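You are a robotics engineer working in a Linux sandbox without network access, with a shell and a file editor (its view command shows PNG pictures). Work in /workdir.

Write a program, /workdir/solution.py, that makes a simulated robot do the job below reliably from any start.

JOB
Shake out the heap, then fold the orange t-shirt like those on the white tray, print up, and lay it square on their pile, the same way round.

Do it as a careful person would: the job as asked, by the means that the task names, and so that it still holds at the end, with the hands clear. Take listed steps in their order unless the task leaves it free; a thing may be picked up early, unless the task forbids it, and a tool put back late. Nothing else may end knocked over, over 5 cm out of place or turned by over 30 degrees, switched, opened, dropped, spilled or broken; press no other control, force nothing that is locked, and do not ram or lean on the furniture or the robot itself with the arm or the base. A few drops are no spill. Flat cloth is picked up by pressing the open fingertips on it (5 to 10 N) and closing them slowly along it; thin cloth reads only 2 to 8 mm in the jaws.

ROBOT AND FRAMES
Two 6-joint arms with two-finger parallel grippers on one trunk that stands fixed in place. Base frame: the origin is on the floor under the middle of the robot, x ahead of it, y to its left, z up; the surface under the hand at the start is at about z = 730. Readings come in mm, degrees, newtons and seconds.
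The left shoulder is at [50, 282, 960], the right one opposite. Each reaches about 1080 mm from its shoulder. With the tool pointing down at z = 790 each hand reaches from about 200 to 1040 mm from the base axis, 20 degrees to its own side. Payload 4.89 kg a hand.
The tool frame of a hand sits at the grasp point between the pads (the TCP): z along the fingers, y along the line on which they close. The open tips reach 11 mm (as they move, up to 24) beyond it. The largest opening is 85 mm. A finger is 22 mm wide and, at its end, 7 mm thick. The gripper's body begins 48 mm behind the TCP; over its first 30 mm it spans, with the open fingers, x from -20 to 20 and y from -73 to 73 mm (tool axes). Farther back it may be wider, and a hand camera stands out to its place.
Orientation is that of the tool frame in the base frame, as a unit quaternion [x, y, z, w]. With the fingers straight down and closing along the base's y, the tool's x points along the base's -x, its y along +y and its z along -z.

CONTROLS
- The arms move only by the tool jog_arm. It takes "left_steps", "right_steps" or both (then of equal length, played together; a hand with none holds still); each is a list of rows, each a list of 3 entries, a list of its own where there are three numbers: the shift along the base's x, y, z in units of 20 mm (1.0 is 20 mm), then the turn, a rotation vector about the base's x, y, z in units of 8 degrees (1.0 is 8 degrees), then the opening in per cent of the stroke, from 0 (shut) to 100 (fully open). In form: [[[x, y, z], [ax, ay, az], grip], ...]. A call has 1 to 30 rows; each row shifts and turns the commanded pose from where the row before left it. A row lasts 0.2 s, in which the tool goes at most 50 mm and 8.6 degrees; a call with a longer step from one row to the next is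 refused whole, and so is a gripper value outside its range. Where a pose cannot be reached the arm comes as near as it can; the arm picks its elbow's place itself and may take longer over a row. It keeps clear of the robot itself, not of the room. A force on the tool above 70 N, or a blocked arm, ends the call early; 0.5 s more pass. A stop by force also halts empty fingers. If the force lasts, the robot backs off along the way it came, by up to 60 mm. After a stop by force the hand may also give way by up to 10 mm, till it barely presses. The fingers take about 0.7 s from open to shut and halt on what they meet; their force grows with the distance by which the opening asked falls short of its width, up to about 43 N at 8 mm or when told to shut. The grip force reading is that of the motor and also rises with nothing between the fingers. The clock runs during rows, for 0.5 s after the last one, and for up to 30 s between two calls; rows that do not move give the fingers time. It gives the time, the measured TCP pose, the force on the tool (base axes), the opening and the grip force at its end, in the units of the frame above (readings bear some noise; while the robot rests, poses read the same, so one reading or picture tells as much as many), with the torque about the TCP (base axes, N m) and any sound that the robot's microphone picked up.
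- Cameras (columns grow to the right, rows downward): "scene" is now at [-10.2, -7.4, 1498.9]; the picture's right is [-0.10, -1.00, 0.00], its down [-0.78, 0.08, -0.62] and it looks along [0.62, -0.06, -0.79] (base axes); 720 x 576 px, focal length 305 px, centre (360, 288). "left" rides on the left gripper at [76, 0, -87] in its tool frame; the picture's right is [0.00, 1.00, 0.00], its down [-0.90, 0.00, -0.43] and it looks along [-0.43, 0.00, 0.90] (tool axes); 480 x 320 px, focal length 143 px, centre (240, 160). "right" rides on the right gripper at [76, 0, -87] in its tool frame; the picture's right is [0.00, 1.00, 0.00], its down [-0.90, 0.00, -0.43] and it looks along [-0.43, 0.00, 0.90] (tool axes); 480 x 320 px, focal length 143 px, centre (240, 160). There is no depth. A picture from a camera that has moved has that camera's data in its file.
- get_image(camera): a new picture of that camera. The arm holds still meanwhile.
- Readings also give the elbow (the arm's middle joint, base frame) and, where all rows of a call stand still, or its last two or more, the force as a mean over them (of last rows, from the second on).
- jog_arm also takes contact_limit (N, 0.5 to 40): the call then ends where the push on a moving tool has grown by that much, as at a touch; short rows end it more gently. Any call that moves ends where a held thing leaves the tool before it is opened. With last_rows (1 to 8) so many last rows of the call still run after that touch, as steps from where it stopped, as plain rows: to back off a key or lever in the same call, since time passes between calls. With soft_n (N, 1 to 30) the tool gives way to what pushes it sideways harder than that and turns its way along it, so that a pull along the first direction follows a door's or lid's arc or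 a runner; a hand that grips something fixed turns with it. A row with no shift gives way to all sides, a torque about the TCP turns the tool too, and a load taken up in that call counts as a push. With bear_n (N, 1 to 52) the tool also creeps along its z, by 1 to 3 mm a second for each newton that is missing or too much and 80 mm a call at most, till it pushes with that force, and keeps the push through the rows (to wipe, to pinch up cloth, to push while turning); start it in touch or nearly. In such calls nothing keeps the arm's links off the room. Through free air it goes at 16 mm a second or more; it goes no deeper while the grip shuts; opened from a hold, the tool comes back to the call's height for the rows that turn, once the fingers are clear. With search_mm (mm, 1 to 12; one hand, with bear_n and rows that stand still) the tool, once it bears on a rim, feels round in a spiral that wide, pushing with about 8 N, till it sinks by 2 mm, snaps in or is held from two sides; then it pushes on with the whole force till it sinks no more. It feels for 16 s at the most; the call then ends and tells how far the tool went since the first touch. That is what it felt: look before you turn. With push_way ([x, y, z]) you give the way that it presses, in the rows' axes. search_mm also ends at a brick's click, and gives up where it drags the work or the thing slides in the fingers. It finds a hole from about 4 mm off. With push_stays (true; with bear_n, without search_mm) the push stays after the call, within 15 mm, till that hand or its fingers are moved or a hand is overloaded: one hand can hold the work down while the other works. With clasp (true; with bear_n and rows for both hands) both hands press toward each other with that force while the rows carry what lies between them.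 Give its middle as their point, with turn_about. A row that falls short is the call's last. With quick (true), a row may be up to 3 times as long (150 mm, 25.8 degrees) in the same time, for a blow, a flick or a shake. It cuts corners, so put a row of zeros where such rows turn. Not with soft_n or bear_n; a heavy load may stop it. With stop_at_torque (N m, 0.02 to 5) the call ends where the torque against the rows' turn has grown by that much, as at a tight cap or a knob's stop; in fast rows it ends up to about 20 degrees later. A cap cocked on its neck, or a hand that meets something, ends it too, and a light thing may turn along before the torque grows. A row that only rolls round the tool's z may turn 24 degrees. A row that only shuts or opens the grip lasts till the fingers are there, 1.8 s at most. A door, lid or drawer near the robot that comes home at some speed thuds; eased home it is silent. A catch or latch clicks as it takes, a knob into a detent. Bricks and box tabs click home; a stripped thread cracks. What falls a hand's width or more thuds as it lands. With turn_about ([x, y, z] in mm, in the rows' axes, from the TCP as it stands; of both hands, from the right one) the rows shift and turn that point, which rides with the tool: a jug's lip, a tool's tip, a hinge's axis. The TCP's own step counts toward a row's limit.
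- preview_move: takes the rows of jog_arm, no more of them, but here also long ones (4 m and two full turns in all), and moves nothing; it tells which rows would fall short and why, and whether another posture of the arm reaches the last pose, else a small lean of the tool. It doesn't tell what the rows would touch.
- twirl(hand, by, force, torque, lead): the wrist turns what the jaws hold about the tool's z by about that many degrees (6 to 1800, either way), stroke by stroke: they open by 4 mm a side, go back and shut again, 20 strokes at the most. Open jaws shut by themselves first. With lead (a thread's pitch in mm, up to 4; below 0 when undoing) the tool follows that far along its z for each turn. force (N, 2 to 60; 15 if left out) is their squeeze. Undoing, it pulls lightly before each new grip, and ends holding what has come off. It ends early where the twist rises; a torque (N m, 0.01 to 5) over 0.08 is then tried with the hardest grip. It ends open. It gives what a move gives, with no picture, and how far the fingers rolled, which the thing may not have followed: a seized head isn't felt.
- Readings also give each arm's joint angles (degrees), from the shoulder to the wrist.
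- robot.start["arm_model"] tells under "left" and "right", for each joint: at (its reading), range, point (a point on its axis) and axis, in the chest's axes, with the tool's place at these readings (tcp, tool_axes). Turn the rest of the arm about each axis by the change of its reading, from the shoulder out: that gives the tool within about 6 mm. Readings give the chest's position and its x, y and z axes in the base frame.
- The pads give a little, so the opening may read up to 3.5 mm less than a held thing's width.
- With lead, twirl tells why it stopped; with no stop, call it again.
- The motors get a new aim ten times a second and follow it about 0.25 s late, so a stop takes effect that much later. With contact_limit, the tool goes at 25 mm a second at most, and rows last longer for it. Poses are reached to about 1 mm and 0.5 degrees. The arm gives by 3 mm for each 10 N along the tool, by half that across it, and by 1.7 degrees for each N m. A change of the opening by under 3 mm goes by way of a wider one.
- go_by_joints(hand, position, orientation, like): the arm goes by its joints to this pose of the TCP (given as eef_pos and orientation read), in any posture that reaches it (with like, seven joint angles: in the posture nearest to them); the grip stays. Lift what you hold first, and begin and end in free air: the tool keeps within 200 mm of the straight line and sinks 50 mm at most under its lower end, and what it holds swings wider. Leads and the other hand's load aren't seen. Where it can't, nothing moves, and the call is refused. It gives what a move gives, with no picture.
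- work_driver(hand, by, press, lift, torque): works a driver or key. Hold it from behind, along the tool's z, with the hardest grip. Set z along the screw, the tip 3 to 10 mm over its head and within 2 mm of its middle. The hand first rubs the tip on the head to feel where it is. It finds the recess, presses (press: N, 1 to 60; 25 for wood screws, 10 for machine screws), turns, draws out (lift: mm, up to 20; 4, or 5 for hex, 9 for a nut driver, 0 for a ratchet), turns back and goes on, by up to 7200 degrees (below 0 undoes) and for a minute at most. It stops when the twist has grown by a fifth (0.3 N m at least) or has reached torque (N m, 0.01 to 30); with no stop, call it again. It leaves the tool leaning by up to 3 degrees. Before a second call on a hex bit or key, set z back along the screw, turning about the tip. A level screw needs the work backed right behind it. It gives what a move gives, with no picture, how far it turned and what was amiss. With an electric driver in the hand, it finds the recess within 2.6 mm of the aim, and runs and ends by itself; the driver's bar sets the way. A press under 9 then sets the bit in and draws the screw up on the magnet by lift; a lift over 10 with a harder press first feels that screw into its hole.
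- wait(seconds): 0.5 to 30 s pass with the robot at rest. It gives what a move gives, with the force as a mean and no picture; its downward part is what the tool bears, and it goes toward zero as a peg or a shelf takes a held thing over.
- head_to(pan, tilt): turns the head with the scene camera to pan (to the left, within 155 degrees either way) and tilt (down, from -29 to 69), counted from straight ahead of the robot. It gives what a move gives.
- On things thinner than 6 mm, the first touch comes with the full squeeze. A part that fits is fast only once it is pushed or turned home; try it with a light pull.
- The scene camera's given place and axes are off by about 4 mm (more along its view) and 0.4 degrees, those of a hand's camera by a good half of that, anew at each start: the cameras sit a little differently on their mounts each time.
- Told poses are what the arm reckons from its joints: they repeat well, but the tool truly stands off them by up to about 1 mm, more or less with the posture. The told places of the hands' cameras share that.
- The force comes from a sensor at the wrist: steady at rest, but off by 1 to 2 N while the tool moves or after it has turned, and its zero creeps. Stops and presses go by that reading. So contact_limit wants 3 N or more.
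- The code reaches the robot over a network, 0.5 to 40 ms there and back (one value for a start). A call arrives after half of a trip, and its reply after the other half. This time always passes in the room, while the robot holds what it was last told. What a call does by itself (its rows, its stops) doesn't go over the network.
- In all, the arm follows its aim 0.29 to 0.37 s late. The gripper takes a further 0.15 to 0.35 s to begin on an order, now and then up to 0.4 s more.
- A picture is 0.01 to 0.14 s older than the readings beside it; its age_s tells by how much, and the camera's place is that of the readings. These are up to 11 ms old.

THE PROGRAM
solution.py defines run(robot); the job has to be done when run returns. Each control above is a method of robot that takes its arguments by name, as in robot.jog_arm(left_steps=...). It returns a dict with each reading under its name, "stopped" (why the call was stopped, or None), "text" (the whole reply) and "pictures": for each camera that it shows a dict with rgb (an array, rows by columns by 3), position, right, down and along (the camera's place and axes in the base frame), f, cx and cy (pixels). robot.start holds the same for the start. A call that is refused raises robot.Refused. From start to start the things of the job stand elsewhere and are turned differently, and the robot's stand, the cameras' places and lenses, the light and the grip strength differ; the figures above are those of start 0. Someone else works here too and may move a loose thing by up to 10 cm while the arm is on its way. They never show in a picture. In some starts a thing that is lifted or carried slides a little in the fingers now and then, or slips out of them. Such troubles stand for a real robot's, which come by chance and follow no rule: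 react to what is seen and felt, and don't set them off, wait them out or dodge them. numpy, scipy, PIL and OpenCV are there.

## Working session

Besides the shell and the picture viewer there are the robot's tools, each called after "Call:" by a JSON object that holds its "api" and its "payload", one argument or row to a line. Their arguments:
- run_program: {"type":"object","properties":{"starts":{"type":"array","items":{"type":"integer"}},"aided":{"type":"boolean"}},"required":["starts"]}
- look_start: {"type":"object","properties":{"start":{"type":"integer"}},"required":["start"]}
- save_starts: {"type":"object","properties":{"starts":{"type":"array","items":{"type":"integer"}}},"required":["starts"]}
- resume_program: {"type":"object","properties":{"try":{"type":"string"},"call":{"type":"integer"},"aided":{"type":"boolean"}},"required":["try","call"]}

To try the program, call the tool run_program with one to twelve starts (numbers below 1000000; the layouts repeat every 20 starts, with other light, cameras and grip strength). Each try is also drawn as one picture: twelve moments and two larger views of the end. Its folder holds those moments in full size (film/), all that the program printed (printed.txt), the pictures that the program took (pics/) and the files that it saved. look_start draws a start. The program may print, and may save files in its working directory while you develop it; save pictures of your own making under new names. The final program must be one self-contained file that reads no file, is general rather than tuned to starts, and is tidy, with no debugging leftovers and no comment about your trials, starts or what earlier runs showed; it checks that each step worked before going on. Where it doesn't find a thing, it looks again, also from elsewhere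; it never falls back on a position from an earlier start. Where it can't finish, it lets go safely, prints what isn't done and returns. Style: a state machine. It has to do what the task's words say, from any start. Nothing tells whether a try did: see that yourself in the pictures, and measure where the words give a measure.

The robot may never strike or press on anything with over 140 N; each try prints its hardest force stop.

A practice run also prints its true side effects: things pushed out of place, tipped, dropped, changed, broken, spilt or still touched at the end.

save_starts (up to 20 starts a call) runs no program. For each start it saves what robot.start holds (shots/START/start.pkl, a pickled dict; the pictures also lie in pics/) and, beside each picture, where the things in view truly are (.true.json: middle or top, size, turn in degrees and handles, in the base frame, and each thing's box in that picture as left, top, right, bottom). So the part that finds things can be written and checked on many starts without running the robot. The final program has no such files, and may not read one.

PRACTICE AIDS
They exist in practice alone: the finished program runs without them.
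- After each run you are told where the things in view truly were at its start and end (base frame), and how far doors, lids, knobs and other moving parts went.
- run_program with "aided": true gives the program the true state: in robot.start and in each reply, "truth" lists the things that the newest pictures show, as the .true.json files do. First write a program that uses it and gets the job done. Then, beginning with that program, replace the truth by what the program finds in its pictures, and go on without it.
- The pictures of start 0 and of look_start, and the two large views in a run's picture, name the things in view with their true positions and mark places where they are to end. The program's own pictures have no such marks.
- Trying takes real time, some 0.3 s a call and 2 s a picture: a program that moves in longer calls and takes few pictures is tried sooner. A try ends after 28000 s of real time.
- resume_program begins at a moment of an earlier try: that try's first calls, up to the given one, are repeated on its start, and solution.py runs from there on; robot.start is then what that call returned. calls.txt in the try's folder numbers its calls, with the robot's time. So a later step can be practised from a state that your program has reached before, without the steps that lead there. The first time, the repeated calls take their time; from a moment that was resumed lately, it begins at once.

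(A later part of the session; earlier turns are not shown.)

View /workdir/v/a.png

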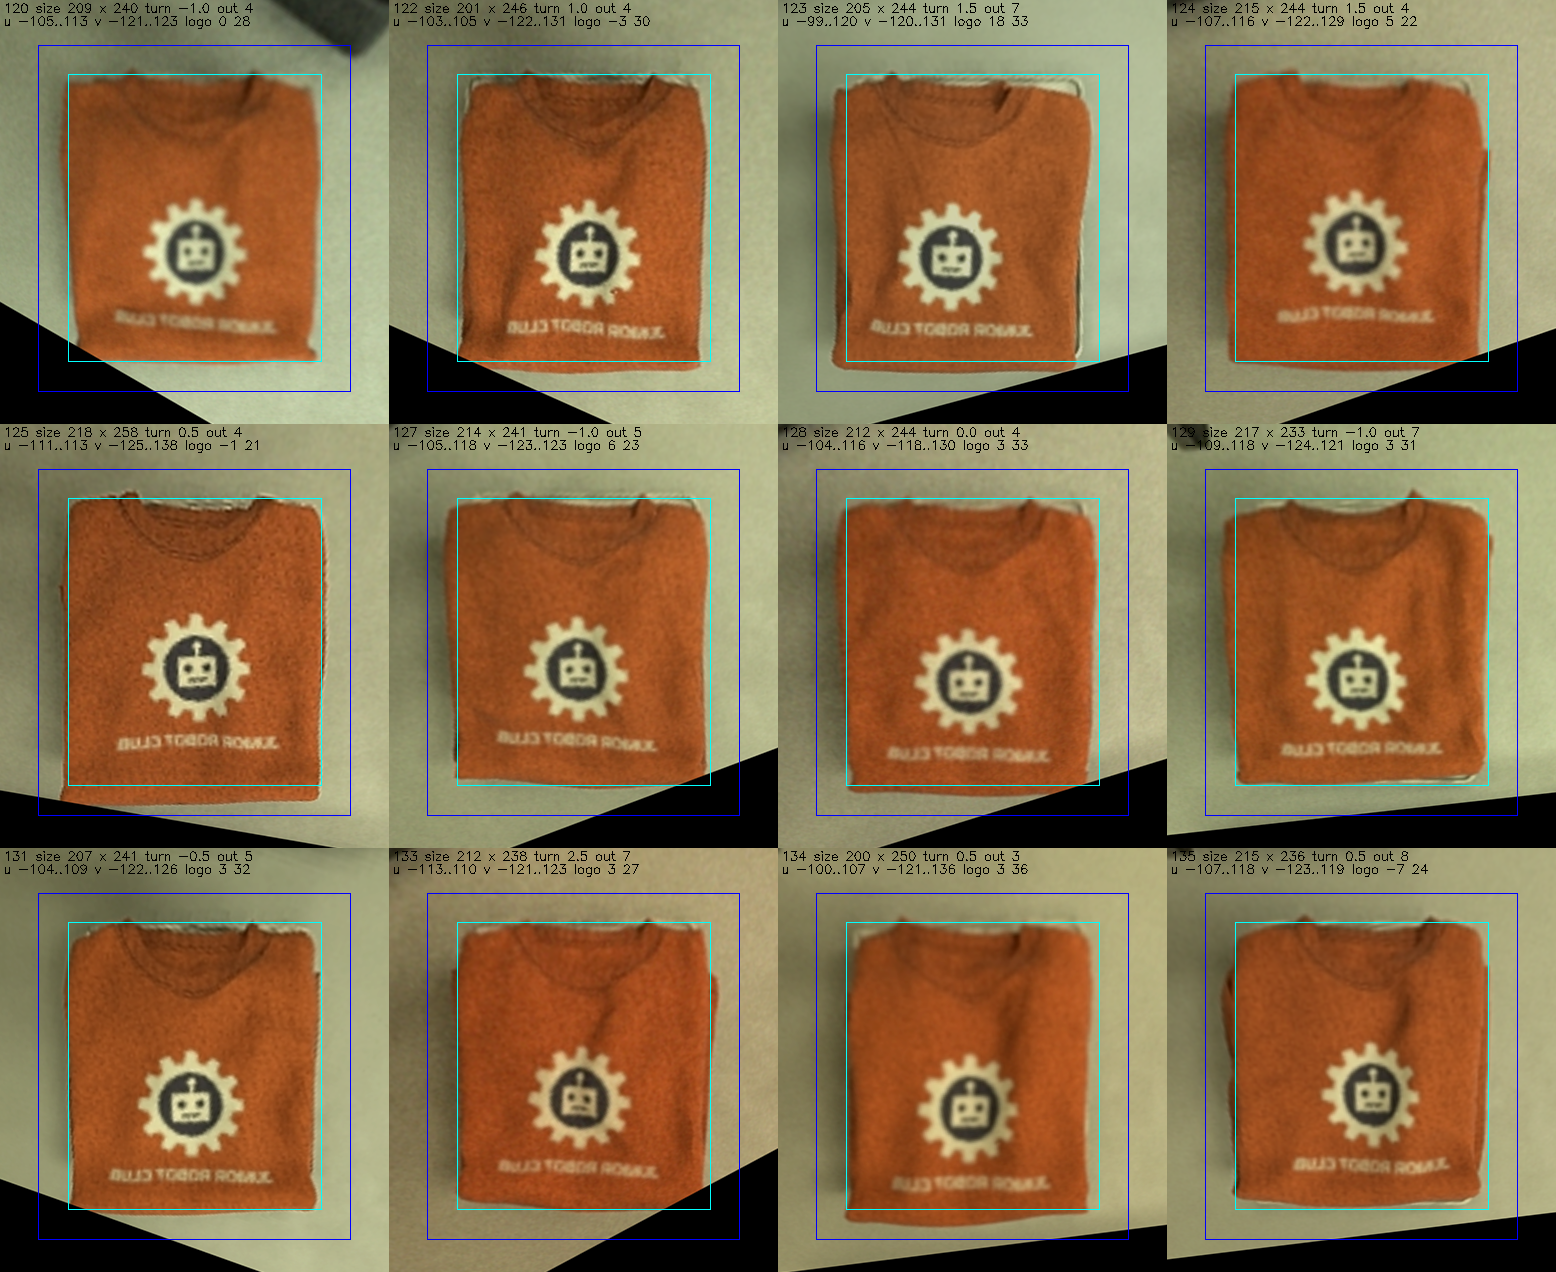

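```bash
cd /workdir; ls; cmp solution.py final_v10.py && echo same; wc -l solution.py src/*; ls runs | tail -30
```

```text
__pycache__
base.py
build.sh
coll.py
cz.py
exp.py
fin.py
final_v10.py
final_v8.py
final_v9.py
ids.py
insp.py
kin.py
mk.sh
mock.py
mock0.py
mont.py
mz.py
off.py
ortho.py
pics
pk.py
pv.py
runs
seq.py
shots
solution.py
src
src_v3
src_v4
src_v5
src_v6
src_v7
src_v8
src_v9
st.py
start0
stt.py
stt2.py
sv.py
t1.py
t10.py
t11.py
t2.py
t3.py
t4.py
t5.py
t6.py
t7.py
t8.py
t9.py
v
xp
xp.sh
xr.sh
same
  1092 solution.py
    49 src/a_head.py
   203 src/b_vision.py
    68 src/c_things.py
   268 src/d_arms.py
   218 src/e_plan.py
   286 src/f_job.py
   184 src/z_dbg.py
     4 src/zz_var.py
  2372 total
035_start110
036_start110
037_start110
038_start110
039_start110
040_start110
041_start112
041_start113
041_start114
041_start115
041_start116
041_start117
041_start118
041_start119
041_start130
041_start141
041_start146
041_start147
042_start120
042_start122
042_start123
042_start124
042_start125
042_start127
042_start128
042_start129
042_start131
042_start133
042_start134
042_start135
```

```bash
cd /workdir; cat solution.py | sed -n 1,520p
```

```text
"""Shake out a heaped t-shirt, fold it like those on the pile and lay it on top of them.

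Lengths are in mm and angles in degrees, in the robot's base frame.  On the shirt, u runs across
from the centre line and v runs from the top of the collar toward the hem.
"""
import itertools
import math

import cv2
import numpy as np
from scipy.ndimage import gaussian_filter1d
from scipy.spatial import cKDTree
from scipy.spatial.transform import Rotation

HANDS = ("left", "right")
TABLE_Z = 730.0


def unit(angle):
    return np.array([math.cos(math.radians(angle)), math.sin(math.radians(angle))])


def heading(vector):
    return math.degrees(math.atan2(vector[1], vector[0]))


def wrap(angle, middle=0.0):
    return (angle - middle + 180.0) % 360.0 - 180.0 + middle


def length(vector):
    return np.linalg.norm(vector, axis=-1)


class Frame:
    """A place and direction on the table: v runs along `angle`, u a quarter turn left of it."""

    def __init__(self, origin, angle):
        self.origin, self.angle = np.asarray(origin, float), angle
        self.across, self.along = unit(angle + 90), unit(angle)
        self.axes = np.stack([self.across, self.along])

    def world(self, uv):
        return self.origin + np.asarray(uv, float) @ self.axes

    def local(self, xy):
        return (np.asarray(xy, float) - self.origin) @ self.axes.T


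# ---------------------------------------------------------------------------------- pictures

CELL = 2.0
MAP_ORIGIN = np.array([100.0, -800.0])
MAP_XY = MAP_ORIGIN + CELL * np.stack(np.indices((550, 800)), -1)


def to_cell(xy):
    """Map coordinates (column, row) of points on the table."""
    return ((np.asarray(xy, float) - MAP_ORIGIN) / CELL)[..., ::-1]


def map_value(layer, xy):
    column, row = np.moveaxis(np.round(to_cell(xy)).astype(int), -1, 0)
    return layer[np.clip(row, 0, layer.shape[0] - 1), np.clip(column, 0, layer.shape[1] - 1)]


def map_polygon(points):
    layer = np.zeros(MAP_XY.shape[:2], np.uint8)
    cv2.fillPoly(layer, [np.round(to_cell(points) * 8).astype(np.int32)], 1, shift=3)
    return layer > 0


def grown(mask, by):
    """The mask widened by so many mm, or narrowed if that is negative."""
    size = 2 * round(abs(by) / CELL) + 1
    disc = cv2.getStructuringElement(cv2.MORPH_ELLIPSE, (size, size))
    return (cv2.dilate if by > 0 else cv2.erode)(mask.astype(np.uint8), disc) > 0


def depth_within(mask):
    """How many mm each cell lies inside the mask; negative outside it."""
    inside, outside = (cv2.distanceTransform(part.astype(np.uint8), cv2.DIST_L2, 5) for part in (mask, ~mask))
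    return (inside - outside) * CELL


def project(picture, points):
    """Pixels (column, row) of points in the base frame."""
    ray = np.asarray(points, float) - picture["position"]
    depth = np.maximum(ray @ picture["along"], 1.0)
    column = picture["cx"] + picture["f"] * (ray @ picture["right"]) / depth
    row = picture["cy"] + picture["f"] * (ray @ picture["down"]) / depth
    return np.stack([column, row], -1) - 0.5


def resample(polygon, step=4.0):
    """Evenly spaced points round a closed polygon, anticlockwise, with their outward normals."""
    if cv2.contourArea(polygon.astype(np.float32), True) < 0:
        polygon = polygon[::-1]
    ring = np.vstack([polygon, polygon[:1]])
    run = np.r_[0, np.cumsum(length(np.diff(ring, axis=0)))]
    at = np.linspace(0, run[-1], max(12, round(run[-1] / step)), endpoint=False)
    points = np.stack([np.interp(at, run, ring[:, k]) for k in (0, 1)], 1)
    tangent = np.roll(points, -2, 0) - np.roll(points, 2, 0)
    tangent /= np.maximum(length(tangent), 1e-6)[:, None]
    return points, tangent[:, ::-1] * [1, -1]


class Patch:
    """A connected piece of orange cloth on a map, with the print that shows on it."""

    def __init__(self, contour, orange):
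        self.mask = cv2.drawContours(np.zeros(orange.shape, np.uint8), [contour], 0, 1, -1) > 0
        outline = MAP_ORIGIN + CELL * contour[:, 0, ::-1].astype(float)
        self.outline, self.normals = resample(gaussian_filter1d(outline, 1.5, axis=0, mode="wrap"))
        self.outline += self.normals * CELL / 2
        self.area = self.mask.sum() * CELL ** 2
        self.centre = MAP_XY[self.mask].mean(0)
        self.middle = (self.outline.min(0) + self.outline.max(0)) / 2
        self.logo = None
        count, _, stats, centres = cv2.connectedComponentsWithStats((self.mask & ~orange).astype(np.uint8))
        if count > 1:
            biggest = 1 + np.argmax(stats[1:, cv2.CC_STAT_AREA])
            if stats[biggest, cv2.CC_STAT_AREA] * CELL ** 2 > 1800:
                self.logo = MAP_ORIGIN + CELL * centres[biggest, ::-1]


def balanced(rgb, clear):
    """The colours without the camera's cast, taking the pale surroundings for grey."""
    colours = rgb[clear > 0]
    grey = np.median(colours[colours[:, 2] >= np.percentile(colours[:, 2], 60)], 0) + 1
    return rgb * grey.mean() / grey


class View:
    """A picture laid out as a map on a level plane."""

    def __init__(self, picture, z=TABLE_Z + 4):
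        pixels = project(picture, np.dstack([MAP_XY, np.full(MAP_XY.shape[:2], z)])).astype(np.float32)
        rgb = cv2.GaussianBlur(picture["rgb"].astype(np.float32), (0, 0), 0.5)
        clear = picture.get("clear", np.ones(rgb.shape[:2], np.uint8))
        self.rgb = cv2.remap(balanced(rgb, clear), pixels, None, cv2.INTER_LINEAR)
        self.seen = cv2.remap(clear, pixels, None, cv2.INTER_NEAREST) > 0
        red, green = self.rgb[..., 0], self.rgb[..., 1]
        self.orange = self.seen & (red - green > 0.175 * (red + green) + 3)

    def patches(self, within, least_area=6000):
        """The pieces of orange cloth inside a region, largest first."""
        orange = self.orange & within
        closed = grown(grown(orange, 2), -2).astype(np.uint8)
        contours, _ = cv2.findContours(closed, cv2.RETR_EXTERNAL, cv2.CHAIN_APPROX_NONE)
        found = [Patch(c, orange) for c in contours if cv2.contourArea(c) * CELL ** 2 > least_area]
        return sorted(found, key=lambda patch: -patch.area)


# --------------------------------------------------------------------------- the shirt's shape

HALF_SHAPE = {"neck": (52, 0), "shoulder": (150, 46), "sleeve": (262, 140), "cuff": (206, 214),
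              "armpit": (170, 203), "hem": (173, 478)}
SHIRT_HALF_WIDTH, SHIRT_LENGTH = HALF_SHAPE["hem"]
HALF_OUTLINE = np.array(list(HALF_SHAPE.values()), float)
SHAPE = np.vstack([HALF_OUTLINE, HALF_OUTLINE[::-1] * [-1, 1], [[0, 14]]])
SHAPE_POINTS, SHAPE_NORMALS = resample(SHAPE, 8.0)
PARTS = {name: ((abs(SHAPE_POINTS) >= low) & (abs(SHAPE_POINTS) <= high)).all(1) for name, low, high in [
    ("collar", (0, 0), (110, 50)), ("sleeve", (200, 50), (300, 220)), ("flank", (160, 250), (200, 420)),
    ("corner", (135, 440), (200, 500)), ("hem", (0, 460), (110, 500))]}
FLAT_GAPS = {"collar": 20, "sleeve": 40, "flank": 14, "corner": 26, "hem": 14}


class ShirtFit:
    """The flat shirt's outline, laid where it best follows the outline of a patch."""

    def __init__(self, patch):
        self.patch, self.tree = patch, cKDTree(patch.outline)
        self.frame = max(map(self.settle, self.proposals()), key=self.merit)
        flat = map_polygon(self.frame.world(SHAPE))
        self.overlap = (flat & patch.mask).sum() / (flat | patch.mask).sum()
        self.gaps = -map_value(depth_within(patch.mask), self.frame.world(SHAPE_POINTS))

    def gap(self, part, side=0):
        """The most by which the cloth's edge lies off the flat outline in a part, on one side or on both."""
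        return abs(self.gaps[PARTS[part] & (side * SHAPE_POINTS[:, 0] >= 0)]).max()

    def proposals(self, count=10):
        """The places on which most pairs of like-facing outline points agree."""
        points, normals = self.patch.outline[::2], self.patch.normals[::2]
        peaks = []
        for angle in range(0, 360, 4):
            axes = Frame((0, 0), angle).axes
            i, j = np.nonzero(normals @ (SHAPE_NORMALS @ axes).T > 0.96)
            middle = np.array([0, SHIRT_LENGTH / 2])
            bins = (points[i] - (SHAPE_POINTS[j] - middle) @ axes - self.patch.centre) / 6 + 60
            bins = bins[((bins >= 0) & (bins < 120)).all(1)].astype(int)
            votes = np.bincount(bins[:, 0] * 120 + bins[:, 1], minlength=120 * 120).reshape(120, 120)
            votes = cv2.GaussianBlur(votes.astype(np.float32), (0, 0), 1.2)
            peak = np.array(np.unravel_index(votes.argmax(), votes.shape))
            peaks.append((votes.max(), Frame(self.patch.centre + (peak - 59.5) * 6 - middle @ axes, angle)))
        tops = [peak for k, peak in enumerate(peaks) if peak[0] >= max(peaks[k - 1][0], peaks[(k + 1) % len(peaks)][0])]
        return [frame for _, frame in sorted(tops, key=lambda peak: -peak[0])[:count]]

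    def pairs(self, frame, within):
        gap, nearest = self.tree.query(frame.world(SHAPE_POINTS))
        alike = ((SHAPE_NORMALS @ frame.axes) * self.patch.normals[nearest]).sum(1) > 0.7
        return (gap < within) & alike, nearest

    def settle(self, frame):
        for within in (25, 20, 15, 12, 10, 10):
            good, nearest = self.pairs(frame, within)
            if good.sum() < 8:
                break
            points, normals = frame.world(SHAPE_POINTS[good]), self.patch.normals[nearest[good]]
            pivot = points.mean(0)
            arm = (points - pivot) / 200
            rows = np.c_[normals, arm[:, 0] * normals[:, 1] - arm[:, 1] * normals[:, 0]]
            gaps = ((self.patch.outline[nearest[good]] - points) * normals).sum(1)
            step = np.linalg.solve(rows.T @ rows + 0.3 * np.eye(3), rows.T @ gaps)
            turned = Frame(pivot + step[:2], frame.angle + math.degrees(step[2] / 200))
            frame = Frame(turned.world(Frame(pivot, frame.angle).local(frame.origin)), turned.angle)
        return frame

    def merit(self, frame):
        outside = self.patch.mask & ~map_polygon(frame.world(SHAPE))
        return self.pairs(frame, 10.0)[0].sum() * 8.0 - outside.sum() * CELL ** 2 / 80

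    def lies_flat(self, leeway):
        return all(self.gap(part) < leeway * most for part, most in FLAT_GAPS.items())

    def collar_offset(self):
        """How far beside the centre line the middle between the collar's two tips lies."""
        u, v = self.frame.local(self.patch.outline).T
        tips = [u[np.argsort(v + 0.004 * (side * u - HALF_SHAPE["neck"][0]) ** 2)[:2]] for side in (1, -1)]
        return np.clip(np.mean(tips), -10, 5)

    def corner(self, name, side):
        """Where the tip of a sleeve or a corner of the hem lies, and the way from it into the cloth."""
        way, narrow = ((side, 0), 0.003) if name == "sleeve" else (unit(90 - 45 * side), 0.006)
        way = way @ self.frame.axes
        expected = self.frame.world(np.multiply(HALF_SHAPE[name], (side, 1)))
        aside, out = Frame(expected, heading(way)).local(self.patch.outline).T
        return self.patch.outline[np.argmax(out - narrow * aside ** 2)], -way


def tips_of(patch, span=9):
    """The pointed places of a patch's outline: position, inward direction and angle."""
    points = patch.outline
    ahead, behind = np.roll(points, -span, 0) - points, np.roll(points, span, 0) - points
    cross = ahead[:, 0] * behind[:, 1] - ahead[:, 1] * behind[:, 0]
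    angle = np.degrees(np.arctan2(cross, (ahead * behind).sum(1))) % 360
    sharpest = np.min([np.roll(angle, k) for k in range(-span, span + 1)], 0)
    inward = (ahead + behind) / np.maximum(length(ahead + behind), 1e-6)[:, None]
    return [(points[k], inward[k], angle[k]) for k in np.nonzero((angle == sharpest) & (angle < 145))[0]]




# ------------------------------------------------------------------- folded things and the table

class Box:
    """The rectangle that a folded patch forms; its frame sits in the middle, v as near `angle` as may be."""

    def __init__(self, patch, angle):
        self.patch = patch
        facing = np.degrees(np.arctan2(patch.normals[:, 1], patch.normals[:, 0]))
        turns = angle + np.arange(-45.0, 45.0, 0.5)
        off = wrap(4 * (facing - turns[:, None])) / 4
        frame = Frame(patch.centre, turns[np.exp(-(off / 7) ** 2).sum(1).argmax()])
        points, normals = frame.local(patch.outline), patch.normals @ frame.axes.T

        def edge(axis, sign, rank):
            facing_it = sign * normals[:, axis] > 0.7
            return sign * np.percentile(sign * points[facing_it, axis], rank)

        low, high = np.array([edge(0, -1, 50), edge(1, -1, 80)]), np.array([edge(0, 1, 50), edge(1, 1, 50)])
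        self.frame, self.size = Frame(frame.world((low + high) / 2), frame.angle), high - low
        self.stick_out = np.r_[low - points.min(0), points.max(0) - high]
        self.corners = self.frame.world(self.size / 2 * [[-1, -1], [1, -1], [1, 1], [-1, 1]])
        inside = map_polygon(self.corners)
        self.fill = (inside & patch.mask).sum() / (inside | patch.mask).sum()
        self.logo = None if patch.logo is None else self.frame.local(patch.logo)

    def move(self, shift):
        self.frame, self.corners = Frame(self.frame.origin + shift, self.frame.angle), self.corners + shift

    def is_like(self, pile, size, leeway):
        """Whether this is a square packet of that size, with its print in the middle and as far from the collar.

        The collar end may be less even than the other edges, since it falls straight when the packet is lifted.
        """
        if self.logo is None:
            return False
        from_collar = self.logo[1] + self.size[1] / 2 - pile.logo[1] - pile.size[1] / 2
        errors = [*(self.size - size + (0, 4)) / (17, 21), self.logo[0] / 14, (from_collar + 20) / 22,
                  *self.stick_out / (14, 24, 14, 14)]
        return max(map(abs, errors)) < leeway and self.fill > 0.88

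    def covers(self, pile, size):
        """Whether this, the top of the pile with one more shirt of that size on it, keeps to the pile's edges."""
        outline = pile.frame.local(self.patch.outline)
        aside, along = pile.frame.local(self.patch.logo) - (0, pile.logo[1])
        return ((abs(outline) < size / 2 + 26).all() and np.ptp(outline[:, 0]) < size[0] + 36
                and self.stick_out.max() < 15 and abs(aside) < 20 and abs(along + 29) < 23)


def printed_box(patch):
    """The box of a shirt folded print up, v running from its collar to the fold; the print is nearer the fold."""
    if patch.logo is None:
        return None
    return Box(patch, heading(patch.logo - Box(patch, 0.0).frame.origin))


def bare_table(view, around):
    """The evenly coloured part of a map that surrounds a patch, with the patch itself."""
    shade = cv2.GaussianBlur(np.log(view.rgb + 10), (0, 0), 1.5)
    slope = np.hypot(*np.gradient(shade, axis=(0, 1))).max(-1) / CELL
    tint = shade[..., 1] - shade[..., 2]
    beside = grown(around.mask, 70) & ~grown(around.mask, 30)
    even = view.seen & (slope < 0.008) & (abs(tint - np.median(tint[beside])) < 0.1) & ~view.orange
    _, labels = cv2.connectedComponents(grown(even, -8).astype(np.uint8))
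    votes = np.bincount(labels[beside], minlength=2)
    table = grown(labels == 1 + votes[1:].argmax(), 12) | grown(around.mask, 30)
    return grown(grown(table, 30), -30)


# ------------------------------------------------------------------------------------ the arms
# A stance holds a row for each hand: where its fingertips are, its turn about the upright,
# how far the fingers lean toward +x and +y, and its opening in per cent.

XY, Z, YAW, LEAN, GRIP = slice(0, 2), 2, 3, slice(4, 6), 6
FINGERTIP = 23.0
STROKE = 85.0
CAMERA_OUT, CAMERA_BACK = 76.0, 110.0
SHOULDERS = np.array([[60.0, 420.0, 960.0], [60.0, -420.0, 960.0]])
FINGERS_DOWN = Rotation.from_quat([0, 1, 0, 0])
ROW_STEP, ROW_TURN, MOST_ROWS = 48.0, 8.3, 30


class Setback(Exception):
    """A step did not go as planned."""


def stance(points, z, grip, line=None, lean=(0.0, 0.0), splay=0.0):
    """Both hands over two points, cameras outward, closing across the line from the right hand to the left.

    Splay leans the wrists apart along that line.
    """
    points = np.asarray(points, float)
    line = wrap(heading(points[0] - points[1]) if line is None else line, 90)
    both = np.zeros((2, 7))
    both[:, XY], both[:, Z], both[:, GRIP] = points, z, grip
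    both[:, LEAN] = lean + np.outer([-splay, splay], unit(line))
    both[:, YAW] = line - 180, line
    return both


def shifted(both, by=(0.0, 0.0), up=0.0, grip=None):
    both = both.copy()
    both[:, XY] += by
    both[:, Z] += up
    if grip is not None:
        both[:, GRIP] = grip
    return both


def opening(width):
    return np.asarray(width) / STROKE * 100


def ends(centre, line, span):
    """Points for the left and the right hand, so far apart on a line through the centre."""
    return np.asarray(centre, float) + np.outer([0.5, -0.5], unit(line)) * span


def tool_turns(poses):
    lean = np.c_[poses[:, LEAN][:, ::-1] * [1, -1], np.zeros(len(poses))]
    yaw = np.outer(poses[:, YAW], [0, 0, 1])
    return Rotation.from_rotvec(lean, degrees=True) * Rotation.from_rotvec(yaw, degrees=True) * FINGERS_DOWN


def overreach(poses, shoulder):
    """By how many mm the wrist would lie too far out (or, below 0, too near), and the way outward."""
    pointing = tool_turns(poses).apply([0, 0, 1])
    wrist = poses[:, :3] - 265 * pointing - shoulder
    outward = wrist[:, :2] / length(wrist[:, :2])[:, None]
    lean = np.arctan2((pointing[:, :2] * outward).sum(1), -pointing[:, 2])
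    out = np.sqrt(np.maximum(length(wrist[:, :2]) ** 2 - 134 ** 2, 0))
    distance = np.hypot(out - 100 * np.cos(lean), wrist[:, 2] - 100 * np.sin(lean))
    return distance - np.clip(distance, 153, 795), outward


def within_reach(poses, shoulder):
    """The poses, turned back where the wrist would meet its stop and leaning where the arm would not reach."""
    poses, side = poses.copy(), np.sign(shoulder[1])
    out = poses[:, XY] - shoulder[:2]
    swing = -np.degrees(side * np.arctan2(out[:, 1], out[:, 0]) + np.arcsin(np.minimum(134 / length(out), 1)))
    poses[:, YAW] = side * (np.clip(swing + side * poses[:, YAW], -166, 166) - swing)
    for _ in range(20):
        excess, outward = overreach(poses, shoulder)
        poses[:, LEAN] += outward * np.clip(excess / 5, -4, 4)[:, None]
    return poses


def between(first, last, count=60):
    """Stances from one to another; the line between the hands turns and stretches evenly."""
    share = np.linspace(0, 1, count)
    path = first + (last - first) * share[:, None, None]
    lines = [both[0, XY] - both[1, XY] for both in (first, last)]
    angle = np.radians(np.interp(share, [0, 1], [wrap(heading(line), 90) for line in lines]))
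    half = np.c_[np.cos(angle), np.sin(angle)] * np.interp(share, [0, 1], length(lines))[:, None] / 2
    path[:, :, XY] = path[:, :, XY].mean(1, keepdims=True) + np.stack([half, -half], 1)
    return path


PARKED = stance([[520, 430], [520, -330]], 1110, 100)


class Arms:
    """Moves both hands through stances and takes pictures."""

    def __init__(self, robot):
        self.robot, self.reading = robot, robot.start
        self.grips = self.measured_grips()

    def read(self, name):
        return np.array([self.reading[f"{hand}_{name}"] for hand in HANDS], float)

    def measured_grips(self):
        return np.where(self.read("opening") > 15, opening(self.read("opening")), 0).clip(0, 100)

    def now(self):
        turns = Rotation.from_quat(self.read("orientation"))
        pointing = turns.apply([0, 0, 1])
        both = np.zeros((2, 7))
        both[:, :3], both[:, GRIP] = self.read("eef_pos") + FINGERTIP * pointing, self.grips
        sideways = np.maximum(length(pointing[:, :2]), 1e-9)
        both[:, LEAN] = pointing[:, :2] * (np.degrees(np.arctan2(sideways, -pointing[:, 2])) / sideways)[:, None]
        joints = self.read("joint angles")
        yaw = (tool_turns(both).inv() * turns).as_rotvec(degrees=True)[:, 2]
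        both[:, YAW] = wrap(-yaw, (joints[:, -1] - joints[:, 0]) * [1, -1])
        return both

    def holding(self):
        return (self.grips == 0) & (self.read("opening") > 1.0)

    def rows(self, stops, step, turn):
        """The rows of jog_arm for each hand that lead through the stops."""
        rows, here = ([], []), self.now()
        for stop in stops:
            path = between(here, stop)
            tracks = [within_reach(path[:, k], SHOULDERS[k]) for k in (0, 1)]
            if not rows[0]:
                tracks = [track + np.outer(np.linspace(1, 0, len(track)), here[k] - track[0])
                          for k, track in enumerate(tracks)]
            effort = np.max([np.maximum(length(shift) / step, length(spin) / turn)
                             for shift, spin in map(self.steps, tracks)], 0)
            done = np.r_[0, np.cumsum(effort + 1e-6)]
            marks = np.linspace(0, done[-1], math.ceil(done[-1]) + 1)
            for hand_rows, track, grip in zip(rows, tracks, stop[:, GRIP].round(1).tolist()):
                poses = np.stack([np.interp(marks, done, column) for column in track.T], 1)
                for shift, spin in zip(*self.steps(poses)):
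                    hand_rows.append([(shift / 20).round(4).tolist(), (spin / 8).round(4).tolist(), grip])
            here = stop
        return rows

    @staticmethod
    def steps(poses):
        turns = tool_turns(poses)
        centres = poses[:, :3] - FINGERTIP * turns.apply([0, 0, 1])
        return np.diff(centres, axis=0), (turns[1:] * turns[:-1].inv()).as_rotvec(degrees=True)

    def move(self, *stops, step=ROW_STEP, **options):
        """Goes through the stances, so many mm a row at most, and checks that the last one was reached."""
        quick = options.get("quick")
        left, right = self.rows(stops, step, ROW_TURN * (3 if quick else 1))
        for first in range(0, len(left), MOST_ROWS):
            part = left[first:first + MOST_ROWS], right[first:first + MOST_ROWS]
            self.reading = self.robot.jog_arm(left_steps=part[0], right_steps=part[1], **options)
            if self.reading["stopped"]:
                self.grips = self.measured_grips()
                raise Setback(f"a move was stopped: {self.reading['stopped']}")
            self.grips = np.array([hand_rows[-1][2] for hand_rows in part])
        if not quick and length(self.now()[:, :3] - stops[-1][:, :3]).max() > 15:
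            raise Setback("an arm fell short")

    def can_reach(self, *stops):
        left, right = self.rows(stops, ROW_STEP, ROW_TURN)
        preview = self.robot.preview_move(left_steps=left[:MOST_ROWS], right_steps=right[:MOST_ROWS])
        return "short" not in preview["text"]

    def picture(self, camera):
        picture = dict(self.robot.get_image(camera=camera)["pictures"][camera])
        for name in ("position", "right", "down", "along"):
            picture[name] = np.asarray(picture[name], float)
        if camera in HANDS:
            row, column = np.indices(picture["rgb"].shape[:2])
            below, aside = row - picture["cy"], abs(column - picture["cx"])
            picture["clear"] = ((below < 16) | (below < 62) & (aside > 105)).astype(np.uint8)
        return picture

    def look_down(self, point, z, height, yaw=0.0):
        """A picture from so high straight above a point, by the hand on that side; the other is parked."""
        both, k = PARKED.copy(), int(point[1] < -60)
        both[k, XY] = point + (CAMERA_OUT - 0.06 * height) * unit(yaw)
        both[k, Z], both[k, YAW] = z + height - CAMERA_BACK, yaw
        self.move(both)
        return self.picture(HANDS[k])


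# ------------------------------------------------------------------------------ handling cloth

PRESS = 7.0  # newtons
SPLAY = 12.0
HIGH_Z = 1275.0  # from here the shirt hangs clear of the table
SHAKE = [(40, -85), (0, 0), (40, -85), (0, 0), (0, 0)]  # ahead and up


class Hands(Arms):
    """What the two hands do to cloth together."""

    def press(self, down):
        """Sets the fingertips on the cloth with a light force."""
        self.move(shifted(down, up=90), shifted(down, up=24))
```

```bash
cd /workdir; sed -n 520,830p solution.py
```

```text
        self.move(shifted(down, up=90), shifted(down, up=24))
        zero, sink = self.read("wrist_force")[:, 2], 24.0
        for _ in range(8):
            self.move(shifted(self.now(), up=-sink), step=13.0)
            missing = PRESS - (self.read("wrist_force")[:, 2] - zero)
            if (abs(missing) < 2.5).all():
                return self.now()
            sink = np.clip(missing / 1.8, -4, 4)
        raise Setback("the fingertips do not bear on the cloth")

    def stroke(self, points, goals, line, splay=0.0):
        """Draws the cloth along the table under the shut fingertips, and slackens it so that it stays behind."""
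        end = shifted(self.press(stance(points, TABLE_Z + 2, 0, line, splay=splay)), goals - points)
        together = np.outer([-1, 1], unit(line))
        self.move(end, end, shifted(end, 6 * together, 6), shifted(end, 30 * together, 130), step=22.0)

    def pinch(self, down, slide=(0.0, 0.0)):
        """Presses the open fingertips on the cloth and closes them; sliding keeps one finger in place."""
        down = self.press(down)
        closing = [shifted(down, np.multiply(slide, share), share, down[:, GRIP] * (1 - share))
                   for share in (0.2, 0.4, 0.6, 0.8, 1, 1)]
        self.move(*closing, shifted(closing[-1], up=10))
        self.check_hold()

    def check_hold(self):
        if not self.holding().all():
            raise Setback("the cloth is not in both hands")

    def shake(self, centre, span, most, tilt):
        """Lifts the cloth high, parts the hands till it is taut and shakes it; gives their distance.

        The left hand is higher than the right by the tilt of the line between them.
        """
        def aloft(distance):
            level, rise = distance * unit(tilt)
            return stance(ends(centre, 90, level), HIGH_Z + np.array([rise, -rise]) / 2, 0)

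        span, pull = np.clip(span - 15, 170, most), 0.0
        self.move(shifted(self.now(), up=200), aloft(span))
        self.check_hold()
        zero = self.read("wrist_force")[:, 1]
        while span < most and pull < 1.3:
            span = min(span + (22 if pull < 0.6 else 12), most)
            self.move(aloft(span))
            self.check_hold()
            pull = np.mean((zero - self.read("wrist_force")[:, 1]) * [1, -1])
        span -= 6 * max(pull - 1.2, 0)
        self.move(aloft(span), *[shifted(aloft(span), (ahead, 0), up) for ahead, up in SHAKE], step=145.0, quick=True)
        self.check_hold()
        return span

    def lay_down(self, points, way, hang, drag=0.0, lean=0.0):
        """Lowers the hanging cloth while drawing it along the table, so that it lies out behind the hands."""
        lead = (points - points.mean(0)) @ way

        def at(back, up, slant):
            return stance(points - np.outer(back + lead, way), TABLE_Z + up + lead, 0, lean=-slant * way)

        over = at(hang + drag + 25, HIGH_Z - TABLE_Z, lean)
        self.move(over, over, over, at(hang + drag + 25, hang + 25, lean))
        self.move(at(hang + drag - 140, hang - 110, lean), at(lead.max(), 14 + lead.max(), 0),
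                  stance(points, TABLE_Z + 14, 0))
        self.let_go(way, 40)

    def let_go(self, way, width):
        """Opens the fingers so wide and draws them off the cloth's edge."""
        opened = shifted(self.now(), grip=opening(width))
        clear = shifted(opened, 25 * way, 4)
        self.move(opened, clear, shifted(clear, 10 * way, 50), shifted(clear, 10 * way, 130))


# ------------------------------------------------------------------------- where to take hold

HEAP_AREA = 45000  # square mm; a shirt that covers less is still a heap
HOVER_Z = 850.0


class Hold:
    """Two places on the cloth's edge, for the left and the right hand, each with its way into the cloth."""

    def __init__(self, kind, left, right):
        self.kind = kind
        self.corners, self.inward = np.array([left[0], right[0]]), np.array([left[1], right[1]])
        self.points = self.corners + 25 * self.inward
        self.span = length(self.corners[0] - self.corners[1])

    def approach(self):
        """The stances that lead to where the hands' cameras look at the two places."""
        over = stance(self.points, HOVER_Z + 50 * (self.kind == "rim"), 100)
        return shifted(over, up=110), over

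    def suits_arms(self):
        down = stance(self.points, TABLE_Z, 0)
        upright = all(abs(overreach(down[k:k + 1], SHOULDERS[k])[0][0]) < 12 for k in (0, 1))
        return upright and -25 < down[1, YAW] < 215

    def is_like(self, other):
        return length(self.corners - other.corners).max() < 30


def side_hold(fit, side, kind="side"):
    return Hold(kind, fit.corner("sleeve", side), fit.corner("hem", side))


def hem_hold(fit, side=1):
    return Hold("hem", fit.corner("hem", side), fit.corner("hem", -side))


def shirt_holds(fit, last):
    """The holds on a shirt whose shape can be made out, the most useful first.

    A hold by its wearer's left side turns it print down and frees the right side; by that it is laid out.
    """
    right = 1 if fit.patch.logo is None else -1
    holds = [side_hold(fit, right, "right side"), side_hold(fit, -right, "left side")]
    leeway = 1.0 if last == ["right side"] else 1.6
    rough = any(fit.gap(part, right) > leeway * FLAT_GAPS[part] for part in ("sleeve", "flank", "corner"))
    if right < 0 or rough and last != ["left side"]:
        holds.reverse()
    holds = [hold for hold in holds if abs(fit.frame.local(hold.corners[0])[0]) > SHIRT_HALF_WIDTH]
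    hems = [hold for hold in (hem_hold(fit, 1), hem_hold(fit, -1)) if hold.span > 2 * SHIRT_HALF_WIDTH - 60]
    return holds + sorted(hems, key=lambda hold: -hold.corners[0, 1])


def corner_holds(patch, just_lifted):
    """Pairs of pointed places, those first that are most likely neighbouring corners of the shirt.

    A notch between them is an armpit, and the sleeve, which is nearer to it, goes to the left hand.
    When a heap was just lifted and laid out, what hung lowest lies farthest off, and that is a corner.
    """
    depth, options = depth_within(patch.mask), []
    for tips in itertools.combinations(sorted(tips_of(patch), key=lambda tip: -tip[0][1]), 2):
        hold = Hold("corners", *tips)
        aside = Frame(hold.corners[0], heading(np.subtract(*hold.corners))).local(patch.outline)[:, 0]
        notch = -map_value(depth, np.linspace(*hold.corners, 21))
        score = np.clip(notch.max() / 6 - 1, 0, 3.5) - min(aside.max(), -aside.min()) / 25
        score -= abs(hold.span - 280) / 120 + sum(max(tip[2] - 100, 0) / 40 for tip in tips)
        if just_lifted:
            far = (hold.corners[:, 0] - patch.outline[:, 0].min()) / np.ptp(patch.outline[:, 0])
            score += 3 * far.max() + 0.5 * far.min()
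        if hold.span > 180:
            options.append((score, hold))
            if notch.max() > 10 and notch.argmax() > 10:
                options.append((score + 0.1, Hold("corners", *tips[::-1])))
    return [hold for _, hold in sorted(options, key=lambda option: -option[0])]


def rim_holds(patch):
    """Pairs of opposite places on the rim of a heap, the widest first."""
    holds = []
    for line in range(30, 151, 10):
        aside, out = Frame(patch.centre, line).local(patch.outline).T
        holds.append(Hold("rim", *[(patch.outline[np.argmax(sign * out - 0.006 * aside ** 2)], -sign * unit(line))
                                   for sign in (1, -1)]))
    return sorted(holds, key=lambda hold: -hold.span)


def holds_for(fit, earlier):
    """The holds that would help to spread the shirt, the most useful first, given the kinds taken earlier."""
    holds = shirt_holds(fit, earlier[-1:]) if fit.overlap > 0.68 else []
    holds.sort(key=lambda hold: earlier[-2:] == [hold.kind] * 2)
    if fit.patch.area > HEAP_AREA:
        holds += corner_holds(fit.patch, earlier[-1:] == ["rim"])
    return holds + rim_holds(fit.patch)


def corner_in(cloth, near, inward, radius=65.0):
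    """The outermost cloth near an expected corner, or None if the map shows no corner there."""
    points = MAP_XY[grown(grown(cloth, -2), 2) & (length(MAP_XY - near) < radius)]
    if len(points) < 60:
        return None
    aside, out = Frame(near, heading(-inward)).local(points).T
    corner = points[np.argsort(0.005 * aside ** 2 - out)[:4]].mean(0) - inward * CELL
    return corner if length(corner - near) < radius - 10 else None


# ------------------------------------------------------------------------------- the workplace

LAY_ANGLE = -70.0  # from collar to hem, so that both arms reach every fold
BEYOND_HEM = np.array([[u, SHIRT_LENGTH + 90.0] for u in (-100, 0, 100)])


def best_place(room, shape, wanted):
    """The point near the wanted one about which a shape has the most room."""
    places = np.add(wanted, np.mgrid[-160:161:10, -160:161:10].reshape(2, -1).T)
    margin = np.minimum(map_value(room, places[:, None] + shape).min(1), 40)
    return places[np.argmax(margin - 0.15 * length(places - wanted))]


def meeting_point(cameras, points):
    """Where the sight lines from the cameras through the points come nearest to each other."""
    ways = np.subtract(points, cameras)
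    across = [np.eye(3) - np.outer(way, way) / (way @ way) for way in ways]
    return np.linalg.solve(sum(across), sum(a @ camera for a, camera in zip(across, cameras)))


def printed_patch(picture, z, near):
    """The patch with a print on it that lies nearest to a place, or None."""
    patches = [patch for patch in View(picture, z).patches(length(MAP_XY - near) < 300) if patch.logo is not None]
    return min(patches, key=lambda patch: length(patch.centre - near), default=None)


class Workplace:
    """What the cameras tell about the pile, the shirt and the free table."""

    def __init__(self, arms):
        self.arms = arms
        self.pile = self.pile_z = self.pile_seen = None
        self.room = self.layout = self.stage = None

    def measure_pile(self, near):
        """The box and the height of the pile's top, from its print seen from two places; None without a print."""
        z, cameras, logos = self.pile_z or TABLE_Z + 60, [], []
        for aside, height in ((-200, 300), (0, 330)):
            picture = self.arms.look_down(near + (0, aside), z, height)
            patch = printed_patch(picture, z, near)
            if patch is None:
                return None
            near = patch.middle
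            cameras.append(picture["position"])
            logos.append([*patch.logo, z])
        z = meeting_point(cameras, logos)[2]
        patch = printed_patch(picture, z - 8, near)
        return patch and (printed_box(patch), z)

    def follow_pile(self, picture):
        """Measures the pile and shares out the free table, at first and whenever the pile has been moved."""
        view = View(picture)
        patches = view.patches(MAP_XY[..., 0] < 1000, 15000)
        piles = [patch for patch in patches
                 if patch.area > HEAP_AREA and patch.logo is not None and printed_box(patch).fill > 0.85]
        if self.pile:
            piles = [patch for patch in piles if 15 < length(patch.centre - self.pile_seen.centre) < 160
                     and abs(patch.area / self.pile_seen.area - 1) < 0.15]
        if not piles or len(patches) < 2:
            return
        seen = max(piles, key=lambda patch: printed_box(patch).fill)
        measured = self.measure_pile(0.92 * seen.centre)
        if measured is None:
            return
        (self.pile, self.pile_z), self.pile_seen = measured, seen
        table = bare_table(view, next(patch for patch in patches if patch is not seen))
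        self.room = depth_within(table & ~grown(map_polygon(self.pile.corners), 25))
        shape = Frame((0, 0), LAY_ANGLE).world(np.vstack([SHAPE_POINTS, BEYOND_HEM]))
        self.layout = Frame(best_place(self.room, shape, (513, 440)), LAY_ANGLE)
        self.stage = best_place(self.room, [[-190, -290], [-190, 290], [250, 0]], (520, 150))

    def has_room(self, points, margin=0.0):
        return (map_value(self.room, points) > margin).all()

    def is_laid_out(self, frame):
        """Whether a flat shirt lies where both arms can fold it."""
        aside, along = self.layout.local(frame.origin)
        return (abs(wrap(frame.angle - LAY_ANGLE)) < 15 and abs(aside) < 70 and -100 < along < 150
                and self.has_room(frame.world(BEYOND_HEM), -15))

    def table_in(self, picture, z):
        """The part of a picture's map that shows the table and is clear of the pile."""
        camera, corners = picture["position"], self.pile.corners
        top = camera[:2] + (corners - camera[:2]) * (camera[2] - z) / max(camera[2] - self.pile_z, 40)
        pile = map_polygon(cv2.convexHull(np.vstack([corners, top]).astype(np.float32))[:, 0])
        return (self.room > -25) & ~grown(pile, 24)

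    def shirt_in(self, picture, z=TABLE_Z + 4):
        """The largest patch on the table apart from the pile, or None."""
        return next(iter(View(picture, z).patches(self.table_in(picture, z), 9000)), None)

    def shirt_from_above(self, point, z, height, yaw=0.0):
        return self.shirt_in(self.arms.look_down(point, z, height, yaw), z)

    def find_corners(self, hold):
        """Hovers over the hold and finds its corners anew with the hands' cameras."""
        self.arms.move(*hold.approach())
        z, pictures = TABLE_Z + 8, [self.arms.picture(hand) for hand in HANDS]
        corners = [corner_in(View(picture, z).orange & self.table_in(picture, z), corner, inward)
                   for picture, corner, inward in zip(pictures, hold.corners, hold.inward)]
        if any(corner is None for corner in corners):
            raise Setback("the cloth is not where it was seen")
        return np.array(corners)

    def pile_shift(self):
        """How far both hands' cameras see the pile's print moved since it was measured."""
        logo = self.pile.frame.world(self.pile.logo)
        patches = [printed_patch(self.arms.picture(hand), self.pile_z, logo) for hand in HANDS]
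        shifts = [patch.logo - logo for patch in patches if patch]
        agreed = len(shifts) == 2 and length(shifts[0] - shifts[1]) < 20 < length(sum(shifts))
        return sum(shifts) / 2 if agreed else np.zeros(2)


# ------------------------------------------------------------------------------------- the job

GLANCES = [(25, 50), (-25, 50), (0, 38), (0, 52)]  # pan and tilt of the head
SOFT_EDGE = np.array([3.0, 19.0])  # what the rounded edges add to the width and length of the pile's top
FOLD_LEAN = 40.0
TILT = 11.0  # of the line from hem to sleeve, at which the shirt hangs straight
COLLAR_TO_LOGO = 146.0
COLLAR_DRIFT = 3.5  # sideways, as the strip is turned over
MOST_SECONDS, MOST_SETBACKS = 2000, 20


class Job:
    """The state machine: each state is a method that returns the next state."""

    def __init__(self, robot):
        self.robot, self.hands = robot, Hands(robot)
        self.place = Workplace(self.hands)
        self.step = self.inspect
        self.seen = self.shirt = self.hold = self.collar = None
        self.spreads, self.failed_holds, self.strokes, self.sides = [], [], [], []
        self.rejections = self.mishaps = 0
        self.tilt = TILT
```

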